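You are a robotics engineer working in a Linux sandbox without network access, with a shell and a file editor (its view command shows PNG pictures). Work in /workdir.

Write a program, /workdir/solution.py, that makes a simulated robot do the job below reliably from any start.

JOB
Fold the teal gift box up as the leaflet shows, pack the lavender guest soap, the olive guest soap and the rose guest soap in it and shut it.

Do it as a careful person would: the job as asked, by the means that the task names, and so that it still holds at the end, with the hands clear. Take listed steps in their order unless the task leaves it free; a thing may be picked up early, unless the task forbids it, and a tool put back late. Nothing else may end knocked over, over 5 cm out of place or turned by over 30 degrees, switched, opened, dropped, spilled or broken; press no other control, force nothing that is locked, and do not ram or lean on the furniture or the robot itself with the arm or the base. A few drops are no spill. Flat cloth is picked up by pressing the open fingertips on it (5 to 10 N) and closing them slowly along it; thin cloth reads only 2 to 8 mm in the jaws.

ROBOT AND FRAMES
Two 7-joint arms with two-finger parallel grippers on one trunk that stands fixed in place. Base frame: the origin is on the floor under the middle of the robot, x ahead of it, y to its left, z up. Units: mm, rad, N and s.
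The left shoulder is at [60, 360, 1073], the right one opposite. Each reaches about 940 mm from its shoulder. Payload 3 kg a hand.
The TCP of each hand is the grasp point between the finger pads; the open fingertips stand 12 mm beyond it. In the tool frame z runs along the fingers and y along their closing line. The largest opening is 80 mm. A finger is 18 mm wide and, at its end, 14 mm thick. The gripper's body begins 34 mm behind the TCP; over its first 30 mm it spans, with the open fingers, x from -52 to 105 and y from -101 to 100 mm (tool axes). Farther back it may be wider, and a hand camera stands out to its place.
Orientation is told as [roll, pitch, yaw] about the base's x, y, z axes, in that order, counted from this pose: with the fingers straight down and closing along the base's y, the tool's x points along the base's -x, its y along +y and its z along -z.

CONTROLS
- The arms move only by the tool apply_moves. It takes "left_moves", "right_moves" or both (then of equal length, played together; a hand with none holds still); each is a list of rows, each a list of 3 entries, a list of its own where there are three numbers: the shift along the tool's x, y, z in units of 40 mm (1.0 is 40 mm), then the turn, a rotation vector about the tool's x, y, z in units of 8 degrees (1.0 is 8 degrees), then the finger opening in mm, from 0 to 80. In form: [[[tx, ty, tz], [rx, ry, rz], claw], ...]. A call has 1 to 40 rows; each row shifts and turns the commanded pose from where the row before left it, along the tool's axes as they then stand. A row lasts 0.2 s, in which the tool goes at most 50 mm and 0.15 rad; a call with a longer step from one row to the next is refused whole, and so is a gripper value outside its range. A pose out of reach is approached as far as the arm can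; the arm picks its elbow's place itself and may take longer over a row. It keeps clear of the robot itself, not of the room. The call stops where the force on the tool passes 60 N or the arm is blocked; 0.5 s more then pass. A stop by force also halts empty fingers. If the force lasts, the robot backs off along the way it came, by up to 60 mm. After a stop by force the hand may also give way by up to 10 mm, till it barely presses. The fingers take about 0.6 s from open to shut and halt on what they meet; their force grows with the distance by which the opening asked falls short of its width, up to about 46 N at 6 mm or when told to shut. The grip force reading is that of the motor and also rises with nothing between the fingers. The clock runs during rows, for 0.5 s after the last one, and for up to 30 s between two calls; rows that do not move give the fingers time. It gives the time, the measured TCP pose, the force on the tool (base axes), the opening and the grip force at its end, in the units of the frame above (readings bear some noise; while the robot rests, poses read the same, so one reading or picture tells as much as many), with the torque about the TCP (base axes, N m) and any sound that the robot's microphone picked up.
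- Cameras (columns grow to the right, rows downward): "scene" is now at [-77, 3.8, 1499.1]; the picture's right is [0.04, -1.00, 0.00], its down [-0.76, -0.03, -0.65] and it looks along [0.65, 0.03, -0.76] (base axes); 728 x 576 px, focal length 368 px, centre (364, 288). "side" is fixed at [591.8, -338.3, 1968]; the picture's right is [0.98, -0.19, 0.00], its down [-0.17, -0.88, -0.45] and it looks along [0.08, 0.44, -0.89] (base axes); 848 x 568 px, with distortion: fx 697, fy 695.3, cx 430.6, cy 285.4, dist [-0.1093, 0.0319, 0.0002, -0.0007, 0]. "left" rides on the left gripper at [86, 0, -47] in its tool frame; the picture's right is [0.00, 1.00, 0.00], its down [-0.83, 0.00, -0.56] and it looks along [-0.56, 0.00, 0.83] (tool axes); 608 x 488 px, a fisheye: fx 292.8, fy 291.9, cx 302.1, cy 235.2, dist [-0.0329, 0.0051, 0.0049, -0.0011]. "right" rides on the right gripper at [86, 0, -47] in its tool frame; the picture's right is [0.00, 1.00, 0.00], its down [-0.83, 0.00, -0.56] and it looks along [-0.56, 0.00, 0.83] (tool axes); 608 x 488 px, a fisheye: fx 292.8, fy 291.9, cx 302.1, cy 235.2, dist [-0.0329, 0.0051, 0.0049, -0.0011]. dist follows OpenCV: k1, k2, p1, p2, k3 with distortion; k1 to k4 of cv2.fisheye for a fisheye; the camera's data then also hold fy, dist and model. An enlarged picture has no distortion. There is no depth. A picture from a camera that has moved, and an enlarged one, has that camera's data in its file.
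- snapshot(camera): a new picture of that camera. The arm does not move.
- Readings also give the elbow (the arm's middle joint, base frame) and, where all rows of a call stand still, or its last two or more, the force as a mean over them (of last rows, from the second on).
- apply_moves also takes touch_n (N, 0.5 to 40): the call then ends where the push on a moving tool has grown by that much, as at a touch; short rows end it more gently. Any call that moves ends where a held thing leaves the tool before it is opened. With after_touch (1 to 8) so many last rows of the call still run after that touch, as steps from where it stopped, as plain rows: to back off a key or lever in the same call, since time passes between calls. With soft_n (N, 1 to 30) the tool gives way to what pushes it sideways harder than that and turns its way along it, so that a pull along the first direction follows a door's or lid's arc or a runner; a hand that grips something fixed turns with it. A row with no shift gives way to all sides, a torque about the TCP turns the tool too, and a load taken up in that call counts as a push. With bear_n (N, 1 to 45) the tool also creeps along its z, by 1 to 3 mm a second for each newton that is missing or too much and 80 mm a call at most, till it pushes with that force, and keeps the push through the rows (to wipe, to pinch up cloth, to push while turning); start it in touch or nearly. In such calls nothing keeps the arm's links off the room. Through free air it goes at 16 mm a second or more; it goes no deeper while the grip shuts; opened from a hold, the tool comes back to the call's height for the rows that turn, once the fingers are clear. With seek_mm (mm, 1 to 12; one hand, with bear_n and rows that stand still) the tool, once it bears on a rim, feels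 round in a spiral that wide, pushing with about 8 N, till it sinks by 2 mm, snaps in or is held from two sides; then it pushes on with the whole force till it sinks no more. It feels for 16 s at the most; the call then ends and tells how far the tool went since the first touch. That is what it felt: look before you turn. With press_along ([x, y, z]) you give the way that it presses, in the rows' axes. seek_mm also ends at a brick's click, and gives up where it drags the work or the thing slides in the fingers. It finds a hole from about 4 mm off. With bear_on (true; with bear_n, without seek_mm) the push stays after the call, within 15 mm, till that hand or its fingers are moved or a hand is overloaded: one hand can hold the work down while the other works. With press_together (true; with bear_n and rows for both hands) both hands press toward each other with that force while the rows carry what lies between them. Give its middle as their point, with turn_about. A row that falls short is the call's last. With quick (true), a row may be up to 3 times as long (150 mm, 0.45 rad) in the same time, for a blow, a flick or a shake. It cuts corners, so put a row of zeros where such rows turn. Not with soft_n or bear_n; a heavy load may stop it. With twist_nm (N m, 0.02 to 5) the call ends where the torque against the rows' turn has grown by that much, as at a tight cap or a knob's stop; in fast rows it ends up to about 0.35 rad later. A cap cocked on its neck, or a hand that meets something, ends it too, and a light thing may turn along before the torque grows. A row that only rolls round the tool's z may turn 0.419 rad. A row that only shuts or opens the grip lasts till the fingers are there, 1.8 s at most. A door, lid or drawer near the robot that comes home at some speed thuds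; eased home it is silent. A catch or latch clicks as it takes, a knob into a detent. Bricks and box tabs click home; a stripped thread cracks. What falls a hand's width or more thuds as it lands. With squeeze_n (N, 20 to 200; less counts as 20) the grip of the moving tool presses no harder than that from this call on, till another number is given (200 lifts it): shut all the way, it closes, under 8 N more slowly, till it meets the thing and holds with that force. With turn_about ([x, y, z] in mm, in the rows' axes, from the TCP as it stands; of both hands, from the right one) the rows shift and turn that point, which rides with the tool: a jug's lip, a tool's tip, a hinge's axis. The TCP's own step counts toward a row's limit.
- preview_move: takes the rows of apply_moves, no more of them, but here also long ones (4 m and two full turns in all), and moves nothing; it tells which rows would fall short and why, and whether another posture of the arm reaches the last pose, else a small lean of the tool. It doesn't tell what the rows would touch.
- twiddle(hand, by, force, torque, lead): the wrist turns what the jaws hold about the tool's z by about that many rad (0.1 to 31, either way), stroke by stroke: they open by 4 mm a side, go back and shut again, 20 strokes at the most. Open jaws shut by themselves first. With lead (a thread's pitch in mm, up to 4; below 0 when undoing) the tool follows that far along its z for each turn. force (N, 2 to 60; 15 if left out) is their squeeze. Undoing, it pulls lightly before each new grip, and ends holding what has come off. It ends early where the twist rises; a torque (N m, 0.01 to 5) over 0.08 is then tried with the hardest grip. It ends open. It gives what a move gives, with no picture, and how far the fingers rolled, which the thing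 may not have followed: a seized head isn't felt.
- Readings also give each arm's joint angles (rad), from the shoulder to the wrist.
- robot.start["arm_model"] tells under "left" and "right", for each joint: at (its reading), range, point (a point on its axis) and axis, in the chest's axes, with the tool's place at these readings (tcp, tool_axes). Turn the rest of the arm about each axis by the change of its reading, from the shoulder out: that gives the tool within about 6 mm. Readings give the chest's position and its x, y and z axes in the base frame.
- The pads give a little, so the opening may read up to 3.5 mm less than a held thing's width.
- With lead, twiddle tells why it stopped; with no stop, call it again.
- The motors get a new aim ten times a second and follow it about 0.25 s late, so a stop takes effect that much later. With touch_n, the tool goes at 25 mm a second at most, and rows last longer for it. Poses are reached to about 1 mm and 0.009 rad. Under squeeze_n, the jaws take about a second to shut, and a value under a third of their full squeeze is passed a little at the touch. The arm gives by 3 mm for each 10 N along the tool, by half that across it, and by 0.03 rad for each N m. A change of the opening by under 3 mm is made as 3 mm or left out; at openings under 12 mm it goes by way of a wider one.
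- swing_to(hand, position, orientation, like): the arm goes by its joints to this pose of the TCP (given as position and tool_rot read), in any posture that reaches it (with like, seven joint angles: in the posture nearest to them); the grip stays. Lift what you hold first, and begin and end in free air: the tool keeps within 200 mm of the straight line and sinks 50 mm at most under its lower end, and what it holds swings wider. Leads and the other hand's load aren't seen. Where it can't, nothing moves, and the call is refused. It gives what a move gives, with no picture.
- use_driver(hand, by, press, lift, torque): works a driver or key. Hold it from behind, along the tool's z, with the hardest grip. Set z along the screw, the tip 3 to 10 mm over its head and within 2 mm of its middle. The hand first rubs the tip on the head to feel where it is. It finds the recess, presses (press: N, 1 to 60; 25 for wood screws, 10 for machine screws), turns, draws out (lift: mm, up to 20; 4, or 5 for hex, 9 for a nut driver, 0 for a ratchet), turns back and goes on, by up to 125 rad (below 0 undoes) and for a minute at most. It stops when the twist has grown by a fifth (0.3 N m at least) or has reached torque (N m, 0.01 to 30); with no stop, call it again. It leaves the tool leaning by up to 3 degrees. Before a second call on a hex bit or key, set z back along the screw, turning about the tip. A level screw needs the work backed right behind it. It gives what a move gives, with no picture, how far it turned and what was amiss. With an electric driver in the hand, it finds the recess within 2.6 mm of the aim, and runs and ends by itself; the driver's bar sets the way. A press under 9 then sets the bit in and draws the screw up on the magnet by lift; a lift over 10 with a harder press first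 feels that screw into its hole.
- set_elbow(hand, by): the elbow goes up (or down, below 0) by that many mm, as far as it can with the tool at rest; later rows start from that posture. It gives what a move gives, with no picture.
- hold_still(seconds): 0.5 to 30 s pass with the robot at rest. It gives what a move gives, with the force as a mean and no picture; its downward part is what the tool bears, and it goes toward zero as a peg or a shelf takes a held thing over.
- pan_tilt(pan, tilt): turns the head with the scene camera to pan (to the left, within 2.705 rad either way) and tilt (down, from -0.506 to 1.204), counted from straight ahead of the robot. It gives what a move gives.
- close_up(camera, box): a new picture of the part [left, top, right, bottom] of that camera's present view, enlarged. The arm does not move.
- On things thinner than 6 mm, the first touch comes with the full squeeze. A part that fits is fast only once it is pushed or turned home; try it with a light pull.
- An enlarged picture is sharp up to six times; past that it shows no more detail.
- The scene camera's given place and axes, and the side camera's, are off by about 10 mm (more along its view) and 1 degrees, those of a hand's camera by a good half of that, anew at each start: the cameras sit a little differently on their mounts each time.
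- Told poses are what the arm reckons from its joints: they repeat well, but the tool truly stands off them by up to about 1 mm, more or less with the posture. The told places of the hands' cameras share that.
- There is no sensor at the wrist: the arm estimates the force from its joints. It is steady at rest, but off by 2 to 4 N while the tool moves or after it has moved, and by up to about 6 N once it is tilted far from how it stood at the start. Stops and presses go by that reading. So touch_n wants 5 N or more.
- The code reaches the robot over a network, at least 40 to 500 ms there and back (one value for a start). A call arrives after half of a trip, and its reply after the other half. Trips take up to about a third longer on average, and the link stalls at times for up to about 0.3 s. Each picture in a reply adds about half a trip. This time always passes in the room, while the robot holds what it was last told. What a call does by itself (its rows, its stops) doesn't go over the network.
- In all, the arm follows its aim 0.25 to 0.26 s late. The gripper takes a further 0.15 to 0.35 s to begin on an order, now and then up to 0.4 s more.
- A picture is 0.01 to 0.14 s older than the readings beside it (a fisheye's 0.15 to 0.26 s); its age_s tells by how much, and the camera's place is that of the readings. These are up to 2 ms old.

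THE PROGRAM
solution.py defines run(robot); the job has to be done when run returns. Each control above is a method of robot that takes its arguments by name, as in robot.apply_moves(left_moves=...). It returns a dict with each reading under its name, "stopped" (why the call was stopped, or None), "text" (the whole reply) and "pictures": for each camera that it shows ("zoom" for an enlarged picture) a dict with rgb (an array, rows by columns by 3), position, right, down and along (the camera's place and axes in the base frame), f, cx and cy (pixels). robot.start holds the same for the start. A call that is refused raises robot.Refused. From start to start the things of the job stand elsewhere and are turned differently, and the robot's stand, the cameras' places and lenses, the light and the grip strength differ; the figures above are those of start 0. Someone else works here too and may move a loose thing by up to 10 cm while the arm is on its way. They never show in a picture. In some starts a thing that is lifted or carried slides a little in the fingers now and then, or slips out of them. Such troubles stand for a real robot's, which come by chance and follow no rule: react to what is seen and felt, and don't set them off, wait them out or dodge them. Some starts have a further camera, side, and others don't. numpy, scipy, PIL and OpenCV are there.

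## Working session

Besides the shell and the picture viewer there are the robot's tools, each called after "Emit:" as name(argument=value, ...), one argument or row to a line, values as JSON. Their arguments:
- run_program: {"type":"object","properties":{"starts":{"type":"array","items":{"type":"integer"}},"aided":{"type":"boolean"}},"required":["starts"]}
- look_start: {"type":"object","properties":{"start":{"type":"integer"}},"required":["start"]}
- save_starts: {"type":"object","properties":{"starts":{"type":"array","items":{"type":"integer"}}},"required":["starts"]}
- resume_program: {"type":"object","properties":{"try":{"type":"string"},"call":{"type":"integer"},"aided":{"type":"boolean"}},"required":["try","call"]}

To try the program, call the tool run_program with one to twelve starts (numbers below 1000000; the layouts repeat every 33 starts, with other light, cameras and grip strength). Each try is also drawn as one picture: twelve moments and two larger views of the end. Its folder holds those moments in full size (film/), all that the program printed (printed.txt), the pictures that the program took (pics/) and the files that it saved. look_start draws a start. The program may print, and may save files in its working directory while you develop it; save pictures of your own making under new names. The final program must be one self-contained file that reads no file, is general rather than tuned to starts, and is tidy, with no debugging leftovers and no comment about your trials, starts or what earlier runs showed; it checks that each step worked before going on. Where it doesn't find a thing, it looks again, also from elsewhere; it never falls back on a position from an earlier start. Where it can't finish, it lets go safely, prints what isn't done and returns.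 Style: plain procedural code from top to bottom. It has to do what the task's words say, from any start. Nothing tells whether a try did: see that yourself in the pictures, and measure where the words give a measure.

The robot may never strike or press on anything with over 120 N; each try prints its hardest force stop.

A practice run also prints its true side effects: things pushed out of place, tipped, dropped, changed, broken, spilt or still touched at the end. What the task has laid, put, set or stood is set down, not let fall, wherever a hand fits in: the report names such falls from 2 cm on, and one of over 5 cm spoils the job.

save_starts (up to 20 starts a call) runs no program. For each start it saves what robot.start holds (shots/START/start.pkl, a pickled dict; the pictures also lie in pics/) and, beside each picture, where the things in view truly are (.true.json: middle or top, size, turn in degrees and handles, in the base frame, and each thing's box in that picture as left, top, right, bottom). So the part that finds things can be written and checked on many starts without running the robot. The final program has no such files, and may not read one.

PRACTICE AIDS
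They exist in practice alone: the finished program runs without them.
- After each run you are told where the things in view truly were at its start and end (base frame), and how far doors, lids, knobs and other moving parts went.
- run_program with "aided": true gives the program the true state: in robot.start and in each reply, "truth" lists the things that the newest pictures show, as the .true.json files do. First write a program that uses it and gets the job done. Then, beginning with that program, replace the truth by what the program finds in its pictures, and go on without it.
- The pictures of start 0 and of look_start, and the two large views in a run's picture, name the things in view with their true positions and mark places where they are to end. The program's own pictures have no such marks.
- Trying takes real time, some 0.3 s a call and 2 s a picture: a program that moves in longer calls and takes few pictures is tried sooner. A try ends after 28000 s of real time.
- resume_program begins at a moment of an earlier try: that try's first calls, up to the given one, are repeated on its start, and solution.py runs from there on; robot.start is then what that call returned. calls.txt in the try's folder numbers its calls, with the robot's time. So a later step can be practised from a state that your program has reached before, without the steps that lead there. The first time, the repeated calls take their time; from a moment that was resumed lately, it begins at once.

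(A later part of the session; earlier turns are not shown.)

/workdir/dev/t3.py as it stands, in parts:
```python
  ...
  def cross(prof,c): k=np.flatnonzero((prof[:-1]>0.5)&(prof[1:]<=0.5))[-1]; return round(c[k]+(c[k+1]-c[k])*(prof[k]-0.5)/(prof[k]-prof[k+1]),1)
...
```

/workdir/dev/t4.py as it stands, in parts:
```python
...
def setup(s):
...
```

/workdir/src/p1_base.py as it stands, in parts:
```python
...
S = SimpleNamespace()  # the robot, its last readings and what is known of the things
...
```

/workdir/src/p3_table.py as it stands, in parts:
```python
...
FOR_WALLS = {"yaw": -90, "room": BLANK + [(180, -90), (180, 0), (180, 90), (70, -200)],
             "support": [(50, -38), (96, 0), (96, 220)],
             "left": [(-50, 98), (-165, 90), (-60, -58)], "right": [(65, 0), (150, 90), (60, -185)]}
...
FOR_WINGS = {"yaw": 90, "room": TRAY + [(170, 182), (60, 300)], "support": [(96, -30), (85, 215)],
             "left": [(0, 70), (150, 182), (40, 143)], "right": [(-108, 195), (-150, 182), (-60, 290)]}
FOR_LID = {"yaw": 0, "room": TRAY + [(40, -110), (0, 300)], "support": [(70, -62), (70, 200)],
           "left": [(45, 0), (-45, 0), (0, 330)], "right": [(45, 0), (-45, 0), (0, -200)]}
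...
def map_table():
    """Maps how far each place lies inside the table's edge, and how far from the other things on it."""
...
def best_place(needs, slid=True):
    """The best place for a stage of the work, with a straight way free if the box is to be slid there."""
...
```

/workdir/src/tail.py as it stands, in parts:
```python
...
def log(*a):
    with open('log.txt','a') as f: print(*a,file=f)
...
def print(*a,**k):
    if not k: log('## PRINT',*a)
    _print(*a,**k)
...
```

```bash
cd /workdir && cat > dev/jt.py <<'F'
import sys,re,ast
d=sys.argv[1]; pat=sys.argv[2]
T={}
for l in open(f'/workdir/runs/{d}/text.txt'):
    n,r=l.split(' ',1); T[int(n)]=ast.literal_eval(r)
for l in open(f'/workdir/runs/{d}/log.txt'):
    m=re.match(r'(\d+) t\d+ (\S*)',l)
    if m and re.search(pat,l):
        t=T[int(m[1])]
        g=lambda k:[x.split(': ')[1] for x in t if x.startswith(k)]
        if g('left_joint'):
            f=lambda s,p:' '.join(f'{v:.{p}f}' for v in eval(s))
            print(m[1],m[2][-22:],'L',f(g('left_joint')[0],1),'|',f(g('left_elbow')[0],0),' R',f(g('right_joint')[0],1),'|',f(g('right_elbow')[0],0))
F
for d in 045_start7 045_start0 045_start3; do echo $d; python dev/jt.py $d 'wait|SHORT|carry_tray'; done
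```

```text
045_start7
109 d_side/fold_panel/wait L -1.4 0.9 1.1 2.5 -1.3 0.6 -0.6 | 183 614 1238  R 0.5 1.1 0.5 1.3 -0.4 0.7 -0.8 | 316 -173 1150
128 d_side/fold_panel/wait L -1.3 1.1 1.1 2.4 -1.4 0.7 -0.5 | 204 627 1193  R 0.4 1.0 0.6 1.4 -0.5 0.7 -0.8 | 329 -206 1175
144 old_ears/fold_ear/wait L -1.3 1.0 1.1 2.4 -1.4 0.8 -0.3 | 211 609 1221  R 0.7 1.1 0.2 1.3 -0.1 0.7 -1.0 | 291 -145 1159
170 old_ears/fold_ear/wait L -1.2 1.0 1.1 2.4 -1.4 0.7 -0.4 | 226 612 1198  R 0.7 1.0 0.2 1.3 -0.2 0.8 -0.7 | 289 -148 1168
248 /slide_tray/carry_tray L -0.5 0.9 0.9 2.1 -1.1 0.8 1.2 | 329 437 1242  R 0.2 -0.9 0.0 2.7 0.0 1.3 0.3 | -119 -402 1343
257 d_back_wall/carry_tray L -1.6 1.7 1.2 2.3 -0.1 0.8 -3.5 | 121 671 994  R 0.2 -0.9 0.0 2.7 0.0 1.3 0.3 | -119 -402 1343
258 fold_back_wall/wait L -1.6 1.7 1.2 2.3 -0.1 0.8 -3.5 | 121 671 995  R 0.2 -0.9 0.0 2.7 0.0 1.3 0.3 | -119 -402 1343
259 d_back_wall/carry_tray L -1.1 0.9 1.2 2.4 -0.3 0.3 -2.9 | 256 564 1236  R 0.2 -0.9 0.0 2.7 0.0 1.3 0.3 | -119 -402 1343
260 /slide_tray/carry_tray L 0.0 0.7 0.3 2.0 1.1 -0.4 -2.4 | 321 330 1267  R 0.2 -0.9 0.0 2.7 0.0 1.3 0.3 | -119 -401 1343
277 d_wing/fold_panel/wait L -1.0 0.7 0.9 2.4 -1.1 0.6 1.0 | 243 536 1278  R 0.7 1.0 0.2 1.3 -0.0 0.7 -1.0 | 293 -150 1164
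297 d_wing/fold_panel/wait L -1.4 1.1 1.1 2.4 -1.4 0.7 -0.6 | 193 638 1183  R 0.7 1.1 0.2 1.1 -0.3 0.9 0.8 | 290 -139 1142
316 d_flap/fold_panel/wait L -1.1 1.1 1.0 2.2 -1.3 0.8 -0.6 | 264 586 1191  R 0.6 1.0 0.3 1.4 -0.2 0.7 -0.8 | 292 -160 1186
327 /slide_tray/carry_tray L -1.2 1.3 1.2 2.3 -1.0 0.5 -2.4 | 239 628 1127  R 0.2 -0.8 0.0 2.7 0.0 1.3 0.3 | -117 -403 1344
328 stand_tray/carry_tray L -0.6 1.0 1.0 2.1 -1.2 0.9 -1.9 | 334 463 1217  R 0.2 -0.8 0.0 2.7 0.0 1.3 0.3 | -118 -403 1344
411 shut_lid/wait L -0.7 1.0 1.1 2.2 -1.2 0.9 -0.3 | 317 490 1227  R 0.2 -0.9 0.0 2.7 0.0 1.3 0.3 | -119 -404 1343
413 shut_lid/wait L -0.8 0.9 1.3 2.2 -1.1 1.0 -0.4 | 291 497 1259  R 0.2 -0.9 0.0 2.7 0.0 1.3 0.3 | -119 -404 1342
045_start0
77 d_side/fold_panel/wait L -1.2 1.0 1.1 2.3 -1.2 0.7 -0.9 | 224 608 1208  R 0.5 1.0 0.4 1.5 -0.3 0.6 -0.6 | 317 -184 1173
96 d_side/fold_panel/wait L -1.2 1.1 1.1 2.3 -1.3 0.8 -0.7 | 242 612 1172  R 0.3 1.0 0.5 1.6 -0.5 0.6 -0.5 | 329 -224 1198
112 old_ears/fold_ear/wait L -1.1 1.0 1.1 2.3 -1.3 0.8 -0.5 | 249 592 1204  R 0.6 1.0 0.2 1.4 -0.1 0.6 -0.7 | 296 -160 1178
138 old_ears/fold_ear/wait L -1.1 1.1 1.1 2.3 -1.3 0.7 -0.7 | 257 599 1177  R 0.7 1.0 0.2 1.4 -0.2 0.7 -0.5 | 292 -161 1189
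194 /slide_tray/carry_tray L -0.4 0.9 0.9 1.9 -1.1 0.8 1.3 | 349 412 1217  R 0.2 -0.9 0.0 2.7 0.0 1.3 0.3 | -118 -403 1343
203 d_back_wall/carry_tray L -1.5 1.7 1.2 2.3 -0.0 0.6 -3.6 | 144 665 993  R 0.2 -0.9 0.0 2.7 0.0 1.3 0.3 | -119 -404 1343
204 fold_back_wall/wait L -1.5 1.7 1.2 2.3 -0.0 0.6 -3.5 | 144 665 994  R 0.2 -0.9 0.0 2.7 0.0 1.3 0.3 | -119 -403 1343
205 d_back_wall/carry_tray L -0.9 0.9 1.1 2.4 -0.0 0.2 -2.9 | 287 513 1250  R 0.2 -0.9 0.0 2.7 0.0 1.3 0.3 | -119 -403 1343
206 /slide_tray/carry_tray L 0.3 0.8 0.1 1.7 1.4 -0.4 -2.6 | 325 267 1239  R 0.2 -0.9 0.0 2.7 0.0 1.3 0.3 | -119 -403 1343
223 d_wing/fold_panel/wait L -0.7 0.7 0.8 2.3 -1.0 0.5 1.0 | 283 486 1276  R 0.6 0.9 0.2 1.5 0.1 0.6 -1.1 | 300 -175 1194
242 d_wing/fold_panel/wait L -1.1 1.1 1.0 2.3 -1.3 0.7 -0.5 | 253 596 1191  R 0.6 1.0 0.2 1.4 -0.2 0.8 0.7 | 301 -168 1182
261 d_wing/fold_panel/wait L -1.2 1.1 1.0 2.3 -1.3 0.7 -0.5 | 246 602 1190  R 0.6 1.0 0.2 1.3 -0.2 0.8 0.7 | 299 -162 1174
281 d_wing/fold_panel/wait L -1.2 1.1 1.1 2.3 -1.4 0.7 -0.6 | 236 611 1186  R 0.7 1.0 0.2 1.3 -0.2 0.8 0.8 | 296 -157 1171
300 d_flap/fold_panel/wait L -0.9 1.1 1.0 2.1 -1.2 0.7 -0.5 | 296 554 1188  R 0.6 0.9 0.3 1.5 -0.2 0.6 -0.8 | 295 -177 1207
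311 /slide_tray/carry_tray L -0.4 0.9 0.6 1.7 -2.6 -0.6 -0.3 | 341 430 1224  R 0.2 -0.9 0.0 2.7 0.0 1.3 0.3 | -118 -404 1343
312 stand_tray/carry_tray L -0.2 0.8 0.6 1.6 -2.9 -0.6 0.1 | 345 387 1229  R 0.2 -0.9 0.0 2.7 0.0 1.3 0.3 | -118 -404 1343
314 let_go L -0.3 0.8 0.6 1.7 -2.8 -0.6 0.0 | 339 395 1240  R 0.2 -0.9 0.0 2.7 0.0 1.3 0.3 | -118 -404 1343
316 /box_is_seen/park/rise L -0.3 0.8 0.6 1.7 -2.8 -0.6 0.0 | 332 395 1251  R 0.2 -0.9 0.0 2.7 0.0 1.3 0.3 | -118 -404 1343
045_start3
44 fold_side/fold_panel L -1.9 -0.5 2.5 2.4 1.2 0.5 -1.8 | 166 172 1318  R 0.2 0.6 0.3 2.3 0.2 0.2 -1.4 | 282 -280 1299
58 d_side/fold_panel/wait L -0.6 0.9 1.0 2.3 -1.2 0.5 -0.1 | 327 445 1241  R 0.6 0.5 0.0 2.3 0.6 0.3 -1.7 | 255 -233 1302
77 d_side/fold_panel/wait L -0.3 0.9 0.8 2.2 -1.2 0.4 -0.1 | 340 396 1237  R -0.1 0.6 0.6 2.3 -0.3 0.3 -1.1 | 289 -346 1306
93 old_ears/fold_ear/wait L -0.4 0.8 0.9 2.2 -1.1 0.6 0.1 | 336 398 1243  R 0.6 0.5 0.0 2.3 0.6 0.3 -1.7 | 255 -232 1301
104 old_ears/fold_ear/rise L -0.7 0.8 1.2 2.4 -1.1 0.6 -0.2 | 295 448 1283  R 0.6 0.5 0.0 2.2 0.6 0.3 -1.7 | 255 -232 1301
105 /box_is_seen/park/rise L -0.7 0.8 1.2 2.4 -1.1 0.6 -0.2 | 295 448 1283  R 0.6 0.5 0.0 2.2 0.6 0.3 -1.7 | 255 -232 1301
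119 old_ears/fold_ear/wait L -0.3 0.9 0.8 2.1 -1.1 0.4 -0.1 | 345 377 1232  R 0.6 0.5 -0.0 2.3 0.3 0.3 -1.3 | 252 -238 1307
181 _front/press_on/travel L -0.5 0.8 1.1 2.1 -0.9 0.7 -0.2 | 314 403 1273  R 1.0 0.5 -0.3 2.4 1.0 0.4 -1.9 | 194 -197 1322
182 let_go L -0.5 0.8 1.1 2.1 -0.9 0.7 -0.2 | 315 403 1273  R 1.0 0.5 -0.3 2.4 1.0 0.4 -1.9 | 194 -197 1322
183 let_go/rise L -0.5 0.8 1.1 2.1 -0.9 0.7 -0.2 | 315 403 1273  R 1.0 0.5 -0.3 2.4 1.0 0.4 -1.9 | 194 -197 1322
```

```bash
cd /workdir && cat > dev/arm.py <<'F'
import pickle,re,ast,glob,numpy as np
from scipy.spatial.transform import Rotation as R
M=pickle.load(open('/workdir/shots/0/start.pkl','rb'))['arm_model']
def fk(h,q,z0=1073):
    m=M[h]; T=np.eye(4); T[2,3]=z0; P=[];A=[]
    for i in range(7):
        p=np.array(m['point'][i]);a=np.array(m['axis'][i]);a=a/np.linalg.norm(a)
        P.append(T[:3,:3]@p+T[:3,3]);A.append(T[:3,:3]@a)
        D=np.eye(4);D[:3,:3]=R.from_rotvec(a*(q[i]-m['at'][i])).as_matrix();D[:3,3]=p-D[:3,:3]@p;T=T@D
    E=np.eye(4);E[:3,:3]=np.array(m['tool_axes']).T;E[:3,3]=m['tcp']
    return np.array(P),np.array(A),T@E
def caps(h,q):
    P,A,T=fk(h,q); x,y,z=T[:3,:3].T; t=T[:3,3]; w=P[4]; f=-A[4]; s=A[5]
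    o=t-207*z-w; o/=np.linalg.norm(o)
    return {'elbow':(P[3]-60*A[3],P[3]+60*A[3],60),'fore':(w-310*f,w-210*f,60),'thin':(w-200*f+80*s,w-60*f+80*s,25),'j6':(w-10*s,w+70*s,50),
      'j7':(t-267*z,t-127*z,44),'l6':(w,t-207*z,45),'hand':(t-65*z-75*y,t-65*z+75*y,30),'cam':(t-65*z,t-65*z+80*x,28)}
def segd(a,b,c,d):
    u=np.linspace(0,1,15)[:,None]; p=a+(b-a)*u; v=d-c; k=np.clip((p-c)@v/(v@v),0,1)[:,None]
    return np.linalg.norm(p-c-k*v,axis=1).min()
def clear(ql,qr):
    L,Rr=caps('left',ql),caps('right',qr)
    return sorted((round(segd(a[0],a[1],b[0],b[1])-a[2]-b[2]),i,j) for i,a in L.items() for j,b in Rr.items())
def joints(d):
    out={}
    for l in open(f'/workdir/runs/{d}/text.txt'):
        n,r=l.split(' ',1); t=ast.literal_eval(r)
        g=lambda k:[eval(x.split(': ')[1]) for x in t if x.startswith(k)]
        if g('left_joint a'): out[int(n)]=(g('left_joint a')[0],g('right_joint a')[0],'meet the other' in r)
    return out
if __name__=='__main__':
    import sys
    for d in sys.argv[1:]:
        names={int(l.split()[0]):l.split()[2] for l in open(f'/workdir/runs/{d}/log.txt') if l[0].isdigit() and len(l.split())>2}
        best={}
        for n,(ql,qr,met) in joints(d).items():
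            c=clear(ql,qr); key=(names[n].split('/')[0] if '/' in names[n] else names[n],met and n)
            if key not in best or c[0][0]<best[key][1][0][0]: best[key]=(n,c[:2],ql,qr,names[n][-25:])
        print(d)
        for k,(n,c,ql,qr,nm) in best.items():
            if c[0][0]<70: print('  ',n,nm,'MET' if k[1] else '',c,'q5',round(ql[4],1),round(qr[4],1))
F
python dev/arm.py 039_start47 045_start3 045_start47 045_start0 045_start7
```

```text
039_start47
   12 ey/view_from_above/travel  [(35, 'j7', 'fore'), (39, 'j7', 'thin')] q5 -0.5 0.0
   56 fold_panel/lift_edge/bear  [(8, 'hand', 'thin'), (50, 'hand', 'fore')] q5 -0.9 -0.1
   53 ift_edge/come_down/travel  [(15, 'hand', 'thin'), (57, 'hand', 'fore')] q5 -0.9 -0.1
   119 fold_ears/fold_ear  [(-28, 'hand', 'thin'), (-26, 'cam', 'thin')] q5 -1.1 0.1
   106 ook/box_is_seen/park/rise MET [(27, 'hand', 'thin'), (29, 'cam', 'thin')] q5 -1.1 0.3
   163 roll_front/rise  [(-18, 'j7', 'thin'), (-3, 'hand', 'thin')] q5 -1.1 0.1
   201 fold_wing/fold_panel  [(-4, 'hand', 'thin'), (6, 'hand', 'fore')] q5 -0.9 0.4
   205 ook/box_is_seen/park/rise  [(-48, 'hand', 'thin'), (-16, 'hand', 'fore')] q5 -0.6 0.3
   234 flap/fold_panel/lift_edge  [(-2, 'hand', 'fore'), (24, 'hand', 'hand')] q5 -1.1 -0.1
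   241 ook/box_is_seen/park/rise  [(-29, 'hand', 'thin'), (-16, 'hand', 'fore')] q5 -0.9 0.0
045_start3
   12 ey/view_from_above/travel  [(5, 'j7', 'thin'), (23, 'j7', 'hand')] q5 0.5 0.0
   57 fold_side/fold_panel  [(25, 'hand', 'thin'), (32, 'cam', 'thin')] q5 -1.2 0.6
   37 ift_edge/come_down/travel  [(44, 'hand', 'thin'), (76, 'hand', 'fore')] q5 0.9 0.2
   44 fold_side/fold_panel MET [(65, 'hand', 'thin'), (70, 'j6', 'j6')] q5 1.2 0.2
   186 let_go/rise  [(-20, 'hand', 'thin'), (25, 'hand', 'fore')] q5 -0.9 0.5
   188 een/box_is_seen/park/rise  [(-16, 'hand', 'thin'), (29, 'hand', 'fore')] q5 -0.9 0.5
   62 een/box_is_seen/park/rise  [(23, 'hand', 'thin'), (25, 'cam', 'thin')] q5 -1.0 0.4
   125 fold_ears/fold_ear  [(-27, 'hand', 'thin'), (21, 'hand', 'fore')] q5 -1.1 0.6
   104 fold_ears/fold_ear/rise MET [(16, 'hand', 'thin'), (18, 'cam', 'thin')] q5 -1.1 0.6
   105 een/box_is_seen/park/rise MET [(16, 'hand', 'thin'), (18, 'cam', 'thin')] q5 -1.1 0.6
   133 een/box_is_seen/park/rise  [(-19, 'hand', 'thin'), (4, 'cam', 'thin')] q5 -0.8 0.4
   172 roll_front  [(-22, 'hand', 'thin'), (-2, 'hand', 'fore')] q5 -1.0 2.2
   181 oll_front/press_on/travel MET [(-5, 'hand', 'thin'), (24, 'hand', 'j6')] q5 -0.9 1.0
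   182 let_go MET [(-5, 'hand', 'thin'), (24, 'hand', 'j6')] q5 -0.9 1.0
   183 let_go/rise MET [(-5, 'hand', 'thin'), (24, 'hand', 'j6')] q5 -0.9 1.0
045_start47
   12 ey/view_from_above/travel  [(36, 'j7', 'fore'), (36, 'j7', 'thin')] q5 -0.5 0.0
   56 fold_panel/lift_edge/bear  [(8, 'hand', 'thin'), (50, 'hand', 'fore')] q5 -0.9 -0.2
   53 ift_edge/come_down/travel  [(16, 'hand', 'thin'), (59, 'hand', 'fore')] q5 -0.9 -0.2
   65 een/box_is_seen/park/rise  [(20, 'hand', 'thin'), (25, 'cam', 'thin')] q5 -0.9 -0.1
   130 fold_ears/fold_ear  [(-29, 'hand', 'thin'), (-21, 'cam', 'thin')] q5 -1.2 0.1
   107 fold_ears/fold_ear/rise MET [(14, 'hand', 'thin'), (18, 'cam', 'thin')] q5 -1.1 0.3
   108 een/box_is_seen/park/rise MET [(14, 'hand', 'thin'), (18, 'cam', 'thin')] q5 -1.1 0.3
   136 een/box_is_seen/park/rise  [(-18, 'hand', 'thin'), (-14, 'cam', 'thin')] q5 -1.0 0.2
   174 roll_front  [(-15, 'hand', 'thin'), (22, 'hand', 'fore')] q5 -1.3 0.7
   157 let_go/rise  [(-9, 'hand', 'fore'), (8, 'cam', 'fore')] q5 -1.2 0.1
   161 een/box_is_seen/park/rise  [(-5, 'hand', 'thin'), (22, 'hand', 'fore')] q5 -1.1 0.1
   182 oll_front/press_on/travel MET [(-9, 'hand', 'thin'), (25, 'hand', 'j6')] q5 -1.2 0.7
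045_start0
   97 fold_side/fold_panel/rise  [(-38, 'hand', 'fore'), (-16, 'cam', 'fore')] q5 -1.3 -0.5
   69 ift_edge/come_down/travel  [(28, 'hand', 'fore'), (47, 'hand', 'thin')] q5 -1.2 -0.3
   302 een/box_is_seen/park/rise  [(-78, 'hand', 'fore'), (-68, 'cam', 'fore')] q5 -1.2 -0.2
   149 fold_ears/fold_ear/rise  [(-61, 'hand', 'fore'), (-58, 'cam', 'fore')] q5 -1.3 -0.1
   150 een/box_is_seen/park/rise  [(-58, 'hand', 'fore'), (-54, 'cam', 'fore')] q5 -1.3 -0.1
   184 roll_front/rise  [(-36, 'hand', 'fore'), (-24, 'cam', 'fore')] q5 -1.3 -0.3
   185 een/box_is_seen/park/rise  [(-30, 'hand', 'fore'), (-18, 'cam', 'fore')] q5 -1.2 -0.3
   222 fold_wing/fold_panel  [(-26, 'hand', 'thin'), (-15, 'hand', 'fore')] q5 -1.0 0.1
   215 ift_edge/come_down/travel  [(20, 'hand', 'thin'), (49, 'hand', 'fore')] q5 -1.0 0.1
   301 fold_flap/fold_panel/rise  [(-72, 'hand', 'fore'), (-70, 'j7', 'fore')] q5 -1.2 -0.2
   292 ift_edge/come_down/travel  [(-31, 'hand', 'fore'), (20, 'hand', 'hand')] q5 -1.2 -0.3
045_start7
   129 fold_side/fold_panel/rise  [(-16, 'hand', 'fore'), (13, 'j7', 'fore')] q5 -1.4 -0.4
   101 ift_edge/come_down/travel  [(14, 'hand', 'thin'), (27, 'hand', 'fore')] q5 -1.2 -0.4
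   320 een/box_is_seen/park/rise  [(-86, 'hand', 'fore'), (-70, 'cam', 'fore')] q5 -0.9 -0.2
   181 fold_ears/fold_ear/rise  [(-57, 'hand', 'fore'), (-34, 'cam', 'fore')] q5 -1.4 -0.1
   182 een/box_is_seen/park/rise  [(-59, 'hand', 'fore'), (-34, 'cam', 'fore')] q5 -1.4 -0.1
   222 roll_front  [(-45, 'hand', 'fore'), (-7, 'cam', 'fore')] q5 -1.2 -0.1
   206 let_go  [(-66, 'hand', 'fore'), (-26, 'cam', 'fore')] q5 -1.2 -0.2
   209 een/box_is_seen/park/rise  [(-30, 'hand', 'fore'), (0, 'cam', 'fore')] q5 -1.0 -0.2
   239 een/box_is_seen/park/rise  [(-28, 'hand', 'fore'), (-15, 'j7', 'thin')] q5 -1.3 -0.1
   276 fold_wing/fold_panel  [(-29, 'hand', 'thin'), (-26, 'hand', 'fore')] q5 -1.1 -0.0
   269 ift_edge/come_down/travel  [(17, 'hand', 'thin'), (36, 'hand', 'fore')] q5 -1.1 -0.0
   317 fold_flap/fold_panel/rise  [(-88, 'j7', 'fore'), (-52, 'hand', 'fore')] q5 -1.3 -0.2
   308 ift_edge/come_down/travel  [(-51, 'hand', 'fore'), (7, 'cam', 'fore')] q5 -1.3 -0.3
   402 shut_lid/tuck_flap  [(-21, 'hand', 'thin'), (21, 'hand', 'fore')] q5 -0.7 1.0
```

```bash
cd /workdir/dev && python - <<'F'
from arm import *
np.set_printoptions(suppress=True,precision=2)
J=joints('045_start7'); ql,qr,_=J[317]
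for h,q in (('left',ql),('right',qr)):
    P,A,T=fk(h,q); print(q,P,T[:3,3],sep='\n')
print(M['right'])
F
```

```text
[-1.07, 1.059, 1.044, 2.171, -1.279, 0.759, -0.555]
[[  60.    360.   1073.  ]
 [  60.    360.   1073.  ]
 [ 192.29  601.65 1227.74]
 [ 264.6   585.31 1191.58]
 [ 520.94  399.16  959.43]
 [ 520.94  399.16  959.43]
 [ 583.62  321.08  863.66]]
[586.67 307.97 764.57]
[0.602, 0.848, 0.356, 1.436, -0.208, 0.815, -0.789]
[[  60.   -360.   1073.  ]
 [  60.   -360.   1073.  ]
 [ 255.3  -225.77 1281.97]
 [ 281.25 -173.14 1224.01]
 [ 479.5   119.38 1052.57]
 [ 479.5   119.38 1052.57]
 [ 526.46  206.09  955.25]]
[523.67 219.87 856.25]
{'at': [-0.54629, -0.37682, 0.00279, 2.48989, 0.00122, 1.02608, -0.54524], 'range': [[-2.86234, 2.86234], [-1.72788, 1.72788], [-2.86234, 2.86234], [0.10472, 3.03687], [-2.86234, 2.86234], [-0.57596, 3.12414], [-3.64774, 2.07694]], 'point': [[60.0, -360.0, 0.0], [60.0, -360.0, 0.0], [-39.3, -299.6, 293.8], [26.3, -339.3, 324.2], [344.2, -531.5, 196.7], [344.2, -531.5, 196.7], [419.7, -577.2, 89.9]], 'axis': [[0.0, 0.0, 1.0], [0.5195, 0.8545, 0.0], [-0.3144, 0.1911, 0.9299], [0.5173, 0.8558, -0.001], [0.7327, -0.4435, -0.5161], [0.5178, 0.8555, 0.0], [0.002, -0.0012, -1.0]], 'slides': [False, False, False, False, False, False, False], 'tcp': [419.9, -577.3, -10.1], 'tool_axes': [[-1.0, -0.0009, -0.002], [-0.0009, 1.0, -0.0012], [0.002, -0.0012, -1.0]]}
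```

```bash
cd /workdir/dev && sed -i 's/f=-A\[4\]; s=A\[5\]/f=A[4]*(-1 if h=="left" else 1); s=A[5]*SG[h]/; s/^def fk/SG={"left":1,"right":1}\ndef fk/' arm.py && python - <<'F'
from arm import *
import itertools
D=[(d,n,*v) for d in ['038_start4','038_start7','039_start47','045_start3','045_start47','045_start0','045_start7'] for n,v in joints(d).items()]
D=[x for x in D if np.linalg.norm(fk('left',x[2])[2][:3,3]-fk('right',x[3])[2][:3,3])<260]
for sl,sr in itertools.product((1,-1),(1,-1)):
    SG.update(left=sl,right=sr)
    C=[clear(x[2],x[3])[0] for x in D]
    print(sl,sr,'met',[(x[0][4:],x[1],*c) for x,c in zip(D,C) if x[4]])
    print('    not met',sorted((*c,x[0][4:],x[1]) for x,c in zip(D,C) if not x[4])[:8])
F
```

```text
1 1 met [('start4', 167, 38, 'hand', 'hand'), ('start4', 169, 38, 'hand', 'hand'), ('start4', 171, 48, 'j7', 'hand'), ('start4', 172, 48, 'j7', 'hand'), ('start4', 175, 44, 'hand', 'hand'), ('start4', 177, 44, 'hand', 'hand'), ('start4', 178, 44, 'hand', 'hand'), ('start4', 179, 44, 'hand', 'hand'), ('start4', 180, 44, 'hand', 'hand'), ('start4', 202, 61, 'j6', 'hand'), ('start4', 205, 63, 'j6', 'hand'), ('start7', 191, 44, 'hand', 'hand'), ('start7', 193, 44, 'hand', 'hand'), ('start7', 194, 40, 'hand', 'hand'), ('start7', 195, 43, 'j7', 'hand'), ('start7', 196, 43, 'j7', 'hand'), ('start7', 197, 69, 'j6', 'j7'), ('start7', 198, 72, 'j6', 'j7'), ('start7', 199, 72, 'j6', 'j7'), ('start7', 215, 47, 'hand', 'hand'), ('start7', 217, 47, 'hand', 'hand'), ('start7', 219, 50, 'j7', 'hand'), ('start7', 220, 50, 'j7', 'hand'), ('start7', 223, 44, 'hand', 'hand'), ('start7', 225, 43, 'hand', 'hand'), ('start7', 226, 43, 'hand', 'hand'), ('start7', 227, 45, 'hand', 'hand'), ('start7', 228, 45, 'hand', 'hand'), ('start7', 248, 61, 'j6', 'hand'), ('start7',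 259, 64, 'j6', 'hand'), ('start7', 260, 65, 'j6', 'hand'), ('start7', 311, 70, 'hand', 'hand'), ('start7', 312, 68, 'hand', 'hand'), ('start7', 314, 66, 'hand', 'hand'), ('start7', 318, 69, 'hand', 'hand'), ('start47', 106, 33, 'j7', 'j6'), ('start3', 44, 70, 'j6', 'j6'), ('start3', 104, 20, 'j7', 'j6'), ('start3', 105, 20, 'j7', 'j6'), ('start3', 181, 24, 'hand', 'j6'), ('start3', 182, 24, 'hand', 'j6'), ('start3', 183, 24, 'hand', 'j6'), ('start47', 107, 20, 'j7', 'j6'), ('start47', 108, 21, 'j7', 'j6'), ('start47', 182, 25, 'hand', 'j6')]
    not met [(20, 'hand', 'hand', 'start0', 292), (20, 'hand', 'hand', 'start0', 295), (20, 'hand', 'hand', 'start0', 298), (20, 'hand', 'hand', 'start47', 201), (20, 'hand', 'hand', 'start47', 202), (20, 'hand', 'hand', 'start47', 219), (20, 'hand', 'hand', 'start47', 220), (20, 'hand', 'hand', 'start47', 223)]
1 -1 met [('start4', 167, 38, 'hand', 'hand'), ('start4', 169, 38, 'hand', 'hand'), ('start4', 171, 48, 'j7', 'hand'), ('start4', 172, 48, 'j7', 'hand'), ('start4', 175, 44, 'hand', 'hand'), ('start4', 177, 44, 'hand', 'hand'), ('start4', 178, 44, 'hand', 'hand'), ('start4', 179, 44, 'hand', 'hand'), ('start4', 180, 44, 'hand', 'hand'), ('start4', 202, 61, 'j6', 'hand'), ('start4', 205, 63, 'j6', 'hand'), ('start7', 191, 44, 'hand', 'hand'), ('start7', 193, 44, 'hand', 'hand'), ('start7', 194, 40, 'hand', 'hand'), ('start7', 195, 43, 'j7', 'hand'), ('start7', 196, 43, 'j7', 'hand'), ('start7', 197, 69, 'j6', 'j7'), ('start7', 198, 72, 'j6', 'j7'), ('start7', 199, 72, 'j6', 'j7'), ('start7', 215, 47, 'hand', 'hand'), ('start7', 217, 47, 'hand', 'hand'), ('start7', 219, 50, 'j7', 'hand'), ('start7', 220, 50, 'j7', 'hand'), ('start7', 223, 44, 'hand', 'hand'), ('start7', 225, 43, 'hand', 'hand'), ('start7', 226, 43, 'hand', 'hand'),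 ('start7', 227, 45, 'hand', 'hand'), ('start7', 228, 45, 'hand', 'hand'), ('start7', 248, 61, 'j6', 'hand'), ('start7', 259, 64, 'j6', 'hand'), ('start7', 260, 65, 'j6', 'hand'), ('start7', 311, 70, 'hand', 'hand'), ('start7', 312, 68, 'hand', 'hand'), ('start7', 314, 66, 'hand', 'hand'), ('start7', 318, 69, 'hand', 'hand'), ('start47', 106, 79, 'hand', 'j7'), ('start3', 44, 126, 'hand', 'j7'), ('start3', 104, 75, 'hand', 'j7'), ('start3', 105, 75, 'hand', 'j7'), ('start3', 181, 52, 'hand', 'j7'), ('start3', 182, 52, 'hand', 'j7'), ('start3', 183, 52, 'hand', 'j7'), ('start47', 107, 72, 'hand', 'j7'), ('start47', 108, 72, 'hand', 'j7'), ('start47', 182, 54, 'hand', 'j7')]
    not met [(20, 'hand', 'hand', 'start0', 292), (20, 'hand', 'hand', 'start0', 295), (20, 'hand', 'hand', 'start0', 298), (20, 'hand', 'hand', 'start47', 201), (20, 'hand', 'hand', 'start47', 202), (20, 'hand', 'hand', 'start47', 219), (20, 'hand', 'hand', 'start47', 220), (20, 'hand', 'hand', 'start47', 223)]
-1 1 met [('start4', 167, 17, 'j6', 'l6'), ('start4', 169, 17, 'j6', 'l6'), ('start4', 171, 24, 'j6', 'hand'), ('start4', 172, 24, 'j6', 'hand'), ('start4', 175, 17, 'j6', 'j7'), ('start4', 177, 18, 'j6', 'j7'), ('start4', 178, 18, 'j6', 'j7'), ('start4', 179, 17, 'j6', 'j7'), ('start4', 180, 17, 'j6', 'j7'), ('start4', 202, 23, 'j6', 'hand'), ('start4', 205, 26, 'j6', 'hand'), ('start7', 191, 23, 'j6', 'j6'), ('start7', 193, 22, 'j6', 'j6'), ('start7', 194, 23, 'j6', 'j6'), ('start7', 195, 26, 'j6', 'j6'), ('start7', 196, 26, 'j6', 'j6'), ('start7', 197, 14, 'j6', 'j7'), ('start7', 198, 15, 'j6', 'j7'), ('start7', 199, 15, 'j6', 'j7'), ('start7', 215, 21, 'j6', 'j6'), ('start7', 217, 21, 'j6', 'j6'), ('start7', 219, 25, 'j6', 'hand'), ('start7', 220, 25, 'j6', 'hand'), ('start7', 223, 17, 'j6',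 'j7'), ('start7', 225, 16, 'j6', 'j7'), ('start7', 226, 16, 'j6', 'j7'), ('start7', 227, 17, 'j6', 'j7'), ('start7', 228, 17, 'j6', 'j7'), ('start7', 248, 21, 'j6', 'hand'), ('start7', 259, 21, 'j6', 'hand'), ('start7', 260, 22, 'j6', 'hand'), ('start7', 311, 27, 'j6', 'hand'), ('start7', 312, 27, 'j6', 'hand'), ('start7', 314, 28, 'j6', 'hand'), ('start7', 318, 27, 'j6', 'hand'), ('start47', 106, 33, 'j7', 'j6'), ('start3', 44, 20, 'j6', 'j6'), ('start3', 104, 20, 'j7', 'j6'), ('start3', 105, 20, 'j7', 'j6'), ('start3', 181, 24, 'hand', 'j6'), ('start3', 182, 24, 'hand', 'j6'), ('start3', 183, 24, 'hand', 'j6'), ('start47', 107, 20, 'j7', 'j6'), ('start47', 108, 21, 'j7', 'j6'), ('start47', 182, 25, 'hand', 'j6')]
    not met [(13, 'j6', 'hand', 'start7', 323), (15, 'j6', 'hand', 'start7', 322), (16, 'j6', 'j7', 'start7', 224), (17, 'j6', 'hand', 'start3', 12), (18, 'j6', 'j7', 'start4', 176), (18, 'j6', 'l6', 'start4', 168), (19, 'j6', 'l6', 'start4', 181), (20, 'hand', 'hand', 'start0', 292)]
-1 -1 met [('start4', 167, 17, 'j6', 'l6'), ('start4', 169, 17, 'j6', 'l6'), ('start4', 171, 24, 'j6', 'hand'), ('start4', 172, 24, 'j6', 'hand'), ('start4', 175, 17, 'j6', 'j7'), ('start4', 177, 18, 'j6', 'j7'), ('start4', 178, 18, 'j6', 'j7'), ('start4', 179, 17, 'j6', 'j7'), ('start4', 180, 17, 'j6', 'j7'), ('start4', 202, 23, 'j6', 'hand'), ('start4', 205, 26, 'j6', 'hand'), ('start7', 191, 44, 'hand', 'hand'), ('start7', 193, 44, 'hand', 'hand'), ('start7', 194, 34, 'j6', 'j7'), ('start7', 195, 28, 'j6', 'j7'), ('start7', 196, 27, 'j6', 'j7'), ('start7', 197, 14, 'j6', 'j7'), ('start7', 198, 15, 'j6', 'j7'), ('start7', 199, 15, 'j6', 'j7'), ('start7', 215, 36, 'j6', 'j7'), ('start7', 217, 36, 'j6', 'j7'), ('start7', 219, 25, 'j6', 'hand'), ('start7', 220, 25, 'j6', 'hand'),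 ('start7', 223, 17, 'j6', 'j7'), ('start7', 225, 16, 'j6', 'j7'), ('start7', 226, 16, 'j6', 'j7'), ('start7', 227, 17, 'j6', 'j7'), ('start7', 228, 17, 'j6', 'j7'), ('start7', 248, 21, 'j6', 'hand'), ('start7', 259, 21, 'j6', 'hand'), ('start7', 260, 22, 'j6', 'hand'), ('start7', 311, 27, 'j6', 'hand'), ('start7', 312, 27, 'j6', 'hand'), ('start7', 314, 28, 'j6', 'hand'), ('start7', 318, 27, 'j6', 'hand'), ('start47', 106, 79, 'hand', 'j7'), ('start3', 44, 76, 'j6', 'j6'), ('start3', 104, 75, 'hand', 'j7'), ('start3', 105, 75, 'hand', 'j7'), ('start3', 181, 52, 'hand', 'j7'), ('start3', 182, 52, 'hand', 'j7'), ('start3', 183, 52, 'hand', 'j7'), ('start47', 107, 72, 'hand', 'j7'), ('start47', 108, 72, 'hand', 'j7'), ('start47', 182, 54, 'hand', 'j7')]
    not met [(13, 'j6', 'hand', 'start7', 323), (15, 'j6', 'hand', 'start7', 322), (16, 'j6', 'j7', 'start7', 224), (17, 'j6', 'hand', 'start3', 12), (18, 'j6', 'j7', 'start4', 176), (18, 'j6', 'l6', 'start4', 168), (19, 'j6', 'l6', 'start4', 181), (20, 'hand', 'hand', 'start0', 292)]
```

```bash
cd /workdir/dev && sed -i 's/SG={"left":1/SG={"left":-1/' arm.py && cat >> arm.py <<'F'
def jac(h,q):
    P,A,T=fk(h,q); return np.vstack([np.cross(A,T[:3,3]-P).T/1000,A.T]),T
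def err(T,G): return np.r_[(G[:3,3]-T[:3,3])/1000,R.from_matrix(G[:3,:3]@T[:3,:3].T).as_rotvec()]
def track(h,q,G,w=np.ones(7),n=None):
    q=np.array(q,float); n=n or int(max(np.linalg.norm(err(fk(h,q)[2],G)[:3])/.02,np.linalg.norm(err(fk(h,q)[2],G)[3:])/.08))+1
    for k in list(range(n,0,-1))+[1]:
        J,T=jac(h,q); Jw=J/w; q+=(Jw.T@np.linalg.solve(Jw@Jw.T+1e-5*np.eye(6),err(T,G)/k))/w
    return q
def psi(h,q):
    P,A,T=fk(h,q); u=P[4]-P[0]; u/=np.linalg.norm(u); e=P[3]-P[0]; s=np.cross([0,0,1],u); s/=np.linalg.norm(s); up=np.cross(u,s)
    return np.degrees(np.arctan2(e@s,e@up))*(1 if h=='left' else -1)
F
head -5 ../runs/045_start3/calls.txt | cut -c1-200; python - <<'F'
from arm import *
np.set_printoptions(suppress=True,precision=1,linewidth=200)
d='045_start3'
names={int(l.split()[0]):l.split()[2] for l in open(f'/workdir/runs/{d}/log.txt') if l[0].isdigit() and len(l.split())>2}
J=joints(d); ks=sorted(J)
for a,b in zip(ks,ks[1:]):
  if 28<b<100 or 136<b<153:
    for i,h in enumerate(('left','right')):
        qa,qb=np.array(J[a][i]),np.array(J[b][i])
        if abs(qa-qb).max()>0.25:
            qp=track(h,qa,fk(h,qb)[2]); print(b,names[b][-18:],h[0],'psi %.0f -> %.0f pred %.0f'%(psi(h,qa),psi(h,qb),psi(h,qp)),qb)
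F
```

```text
1 2.2 s apply_moves
2 4.0 s apply_moves
3 11.0 s swing_to
4 12.9 s swing_to
5 13.4 s snapshot
30 _scene_camera/park l psi -13 -> 54 pred 59 [-2.6  1.1  2.3  2.7 -0.7  1.4  0.2]
32 _from_above/travel r psi -1 -> 1 pred 1 [ 0.5  0.1  0.2  2.3 -0.   0.7  0. ]
34 wn/press_on/travel r psi 1 -> 9 pred 12 [ 0.2  0.5  0.3  2.3  0.2  0.3 -1.4]
37 e/come_down/travel l psi 54 -> -19 pred -15 [-1.9 -0.6  2.5  2.4  0.9  0.4 -0. ]
43 ld_side/fold_panel l psi -19 -> -17 pred -10 [-2.  -0.6  2.6  2.4  0.9  0.4 -1.6]
44 ld_side/fold_panel l psi -17 -> -17 pred -11 [-1.9 -0.5  2.5  2.4  1.2  0.5 -1.8]
49 n/box_is_seen/park l psi -12 -> 54 pred 38 [-2.6  1.1  2.3  2.7 -0.7  1.4  0.2]
50 n/box_is_seen/park r psi 5 -> -2 pred -23 [ 0.2 -0.9  0.   2.7  0.   1.3  0.3]
52 wn/press_on/travel r psi -2 -> 1 pred 2 [ 0.6  0.5  0.   2.3  0.6  0.3 -1.7]
55 /fold_panel/travel l psi 54 -> 34 pred 31 [-0.7  0.7  1.   2.4 -1.2  0.6 -0.2]
62 _is_seen/park/rise r psi 1 -> -1 pred -1 [ 0.6  0.2 -0.1  2.3  0.4  0.5 -1.5]
63 n/box_is_seen/park l psi 41 -> 54 pred 57 [-2.6  1.1  2.3  2.7 -0.7  1.4  0.2]
64 n/box_is_seen/park r psi -1 -> -2 pred -2 [ 0.2 -0.9  0.   2.7  0.   1.3  0.3]
66 wn/press_on/travel l psi 54 -> 35 pred 33 [-0.4  0.8  0.8  2.2 -1.1  0.4 -0.1]
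69 e/come_down/travel r psi -2 -> 1 pred 1 [ 0.3  0.5  0.1  2.4 -0.1  0.3  0.3]
75 ld_side/fold_panel r psi 2 -> 9 pred 9 [ 0.   0.5  0.3  2.3 -0.5  0.3 -1. ]
80 _is_seen/park/rise l psi 35 -> 35 pred 35 [-0.6  0.7  1.2  2.3 -0.9  0.6 -0.2]
82 n/box_is_seen/park l psi 35 -> 54 pred 55 [-2.6  1.1  2.3  2.7 -0.7  1.4  0.2]
83 n/box_is_seen/park r psi 13 -> -2 pred -46 [ 0.2 -0.9  0.   2.7  0.   1.3  0.3]
85 wn/press_on/travel r psi -2 -> 1 pred 3 [ 0.6  0.5  0.   2.3  0.6  0.3 -1.7]
88 rs/fold_ear/travel l psi 54 -> 36 pred 32 [-0.6  0.8  1.   2.2 -1.   0.5  0.1]
97 rs/fold_ear/travel l psi 40 -> 38 pred 38 [-0.7  0.7  1.1  2.5 -1.2  0.5 -0.5]
99 fold_ears/fold_ear l psi 39 -> 40 pred 40 [-0.5  0.9  0.9  2.3 -1.3  0.5 -0.1]
137 wn/press_on/travel l psi 54 -> 43 pred 40 [-0.3  1.   0.9  1.8 -1.   0.7 -0.3]
140 e/come_down/travel r psi -1 -> 0 pred 0 [ 0.8  0.3  0.   2.8  0.   0.1 -1. ]
146 roll_front r psi 0 -> 11 pred 11 [ 0.2  0.4  0.5  2.9  0.2 -0.1 -1.3]
148 roll_front r psi 7 -> 4 pred 1 [ 0.5  0.4  0.1  2.6  0.3 -0.4 -1.4]
149 roll_front r psi 4 -> 4 pred 4 [ 0.4  0.4  0.2  2.6  0.3 -0.1 -1.4]
150 roll_front r psi 4 -> 3 pred 3 [ 0.6  0.4  0.1  2.6  0.3 -0.4 -1.4]
151 roll_front r psi 3 -> 6 pred 6 [ 0.3  0.4  0.3  2.5  0.2  0.2 -1.4]
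```

```bash
cd /workdir/dev && cat ld.py t5.py; ls *.pkl 2>/dev/null
```

```text
import sys,pickle,time,glob; sys.path.append('/workdir')
exec(''.join(open(f).read() for f in sorted(glob.glob('/workdir/src/p*.py'))))
np.set_printoptions(suppress=True,precision=1,linewidth=200)
STARTS=[0,2,3,37,7,9,47,44,18,6]
def fresh():
    S.box=dict.fromkeys([*PANELS,'x','y','yaw','tipped'],0.0); S.box['z']=750; S.mount={c:np.zeros(6) for c in('scene','left','right')}
def data(s): return pickle.load(open(f'/workdir/runs/031_start{s}/data.pkl','rb'))
def mosaic(ims,cols,w,name='/workdir/pics/a.png'):
    ims=[cv2.resize(i,(w,int(i.shape[0]*w/i.shape[1])),interpolation=cv2.INTER_AREA) for i in ims]; h=max(i.shape[0] for i in ims)
    ims=[np.pad(i,((0,h-i.shape[0]),(0,0),(0,0))) for i in ims]; ims+=[ims[0]*0]*(-len(ims)%cols)
    cv2.imwrite(name,np.vstack([np.hstack(ims[i:i+cols]) for i in range(0,len(ims),cols)])[...,::-1])
exec(open('t4.py').read().split("\nif __name__")[0])
ims=[]
def draw(im,p,col,pts=None,w=1):
    o=[(91,-165),(94,-118),(143,-118),(143,114),(92,114),(132,165),(132,200),(75,263)] if pts is None else pts; o=o+[(-x,y) for x,y in o[::-1]]
    cv2.polylines(im,[tpx(laid(p,o))],True,col,w)
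def clear(a,g):
    T=[t for k,t in D['truth'].items() if 'board' in k or 'soap' in k and 'guest' not in k][0]; w=g-a; w[2]=wrap(w[2]); o=[]
    for part in np.linspace(0.05,1,20):
        P=laid(a+part*w,mirrored(TRAY)); L=carried(np.linalg.inv(frame(T['centre'],T['yaw']*UP)),np.c_[P,P[:,0]*0])[:,:2]
        d=abs(L)-np.array(T['size'][:2])/2; o.append((length(np.maximum(d,0))+np.minimum(d.max(1),0)).min())
    return f'cl{min(o):.0f}/{o[-1]:.0f}'
rng=np.random.default_rng(0)
for s in STARTS:
    D=setup(s); map_table(); im=topview(); t=time.time(); g=best_place(FOR_WALLS,False); n=0; worst=99
    while n<20 and merit(box_place(),FOR_WALLS)<min(20,merit(g,FOR_WALLS)-6):
        p=plan_push(g)
        if p is None: break
        r=push_result(p[0],p[2],p[3]); r*=1+rng.normal(size=3)*[.05,.05,.2]; b=box_place(); q=np.append(laid(b,[r[:2]])[0],b[2]+r[2]); S.box.update(x=q[0],y=q[1],yaw=q[2]); draw(im,q,(90,90,90)); n+=1; worst=min(worst,table_margin(q,ON_THE_WAY))
    out=[g,round(float(merit(g,FOR_WALLS))),n,box_place(),round(float(merit(box_place(),FOR_WALLS))),round(float(worst))]; draw(im,box_place(),(255,255,255),w=2)
    for needs,col in((FOR_LID,(255,255,0)),(FOR_WINGS,(0,0,0))):
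        b0=box_place(); g=best_place(needs); cl=clear(b0,g); S.box.update(x=g[0],y=g[1],yaw=g[2]); out+=[g,round(float(merit(g,needs))),cl]; draw(im,g,col,[(96,-62),(96,110),(132,165),(132,200),(75,263)],2)
    print(s,*out,round(time.time()-t))
    cv2.putText(im,str(s),(10,30),0,1,(255,255,255),2); ims.append(im[:,:520])
mosaic(ims,4,450)
```

```bash
cd /workdir/dev && cat > t12.py <<'F'
exec(open('t4.py').read().split("\nif __name__")[0])
O={}
for s in STARTS:
    D=setup(s); map_table(); o=[]
    for needs,slid in((FOR_WALLS,False),(FOR_LID,True),(FOR_WINGS,True),(FOR_LID,True)):
        g=best_place(needs,slid); S.box.update(x=g[0],y=g[1],yaw=g[2]); o.append(g)
    print(s,*o,round(S.box['z'])); O[s]=(o,S.box['z'])
pickle.dump(O,open('places.pkl','wb'))
F
python t12.py; python - <<'F'
import json,glob
for s in range(20):
    T={}
    for f in glob.glob(f'/workdir/shots/{s}/pics/*.true.json'):
        d=json.load(open(f)); 
        for t in (d if isinstance(d,list) else d.get('things',[])): T[t['name']]=t
    print(s,[(k[-7:],[round(v) for v in T[k]['centre']],round(T[k].get('yaw',0))) for k in T if k in('teal gift box','hand towel','olive guest soap') or 'leaflet' in k])
F
```

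```text
0 [550. 250. -90.] [590. 140.  10.] [750. 250. 100.] [590. 140.  10.] 742
2 [500. 280. -80.] [510. 190.  10.] [670. 310. 110.] [510. 190.  10.] 735
3 [530.  10. -85.] [540. -40.  -5.] [670. -30.  85.] [560. -40.   0.] 748
37 [580. 190. -90.] [610.  80.  10.] [770. 180. 100.] [610.  80.  10.] 734
7 [530. 280. -80.] [560. 180.   5.] [730. 320. 100.] [560. 180.   5.] 748
9 [490. 270. -75.] [490. 180.   5.] [660. 330. 110.] [490. 180.   5.] 734
47 [580.  40. -85.] [610. -20.  -5.] [760.  30.  90.] [610. -20.  -5.] 741
44 [520. 230. -80.] [560. 150.   5.] [730. 280. 105.] [560. 150.   5.] 738
18 [520. 270. -85.] [480. 210.  10.] [660. 350. 110.] [480. 210.  10.] 748
6 [570. 250. -95.] [590. 140.  10.] [760. 280. 100.] [590. 140.  10.] 743
0 [('ift box', [627, 318, 744], -25), ('st soap', [772, -26, 763], 77)]
1 [('ift box', [531, 290, 748], -78), ('st soap', [533, -92, 767], -128), ('d towel', [634, -366, 1179], 0)]
2 [('ift box', [520, 352, 737], 23), ('st soap', [755, 32, 756], 80), ('d towel', [694, -288, 1168], 0)]
3 [('ift box', [502, -53, 750], -85), ('st soap', [517, -342, 769], 90), ('d towel', [384, -671, 1181], 0)]
4 [('ift box', [683, 279, 736], -175), ('st soap', [816, -77, 755], 104), ('d towel', [776, -370, 1168], 0)]
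5 [('ift box', [680, -30, 742], 20), ('st soap', [576, -271, 761], -105), ('d towel', [551, -582, 1173], 0)]
6 [('ift box', [673, 318, 746], -162), ('st soap', [745, -55, 765], -88), ('d towel', [774, -334, 1177], 0)]
7 [('ift box', [696, 344, 750], 43), ('st soap', [741, 25, 769], 16), ('d towel', [710, -305, 1181], 0)]
8 [('ift box', [684, 201, 751], -4), ('st soap', [689, -169, 770], -6), ('d towel', [762, -480, 1182], 0)]
9 [('ift box', [604, 285, 736], 6), ('st soap', [643, -23, 755], 133)]
10 [('ift box', [583, 199, 743], -34), ('st soap', [540, -173, 762], 140), ('d towel', [604, -461, 1174], 0)]
11 [('ift box', [645, 329, 739], 47), ('st soap', [720, -30, 758], -58), ('d towel', [687, -355, 1171], 0)]
12 [('ift box', [657, 175, 745], 16), ('st soap', [801, -130, 764], 105), ('d towel', [653, -415, 1177], 0)]
13 [('ift box', [626, 175, 743], -83), ('st soap', [776, -77, 762], -22), ('d towel', [724, -410, 1174], 0)]
14 [('ift box', [600, -25, 742], -34), ('st soap', [630, -336, 761], -71)]
15 [('ift box', [561, 67, 746], -127), ('st soap', [554, -249, 765], -150), ('d towel', [523, -535, 1177], 0)]
16 [('ift box', [551, 91, 745], 106), ('st soap', [480, -239, 764], 67)]
17 [('ift box', [552, 159, 736], 18), ('st soap', [574, -131, 755], -76), ('d towel', [587, -412, 1167], 0)]
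18 [('ift box', [519, 292, 750], -7), ('st soap', [540, -35, 769], -87)]
19 [('ift box', [578, 254, 747], 20), ('st soap', [703, -11, 766], -38), ('d towel', [744, -344, 1178], 0)]
```

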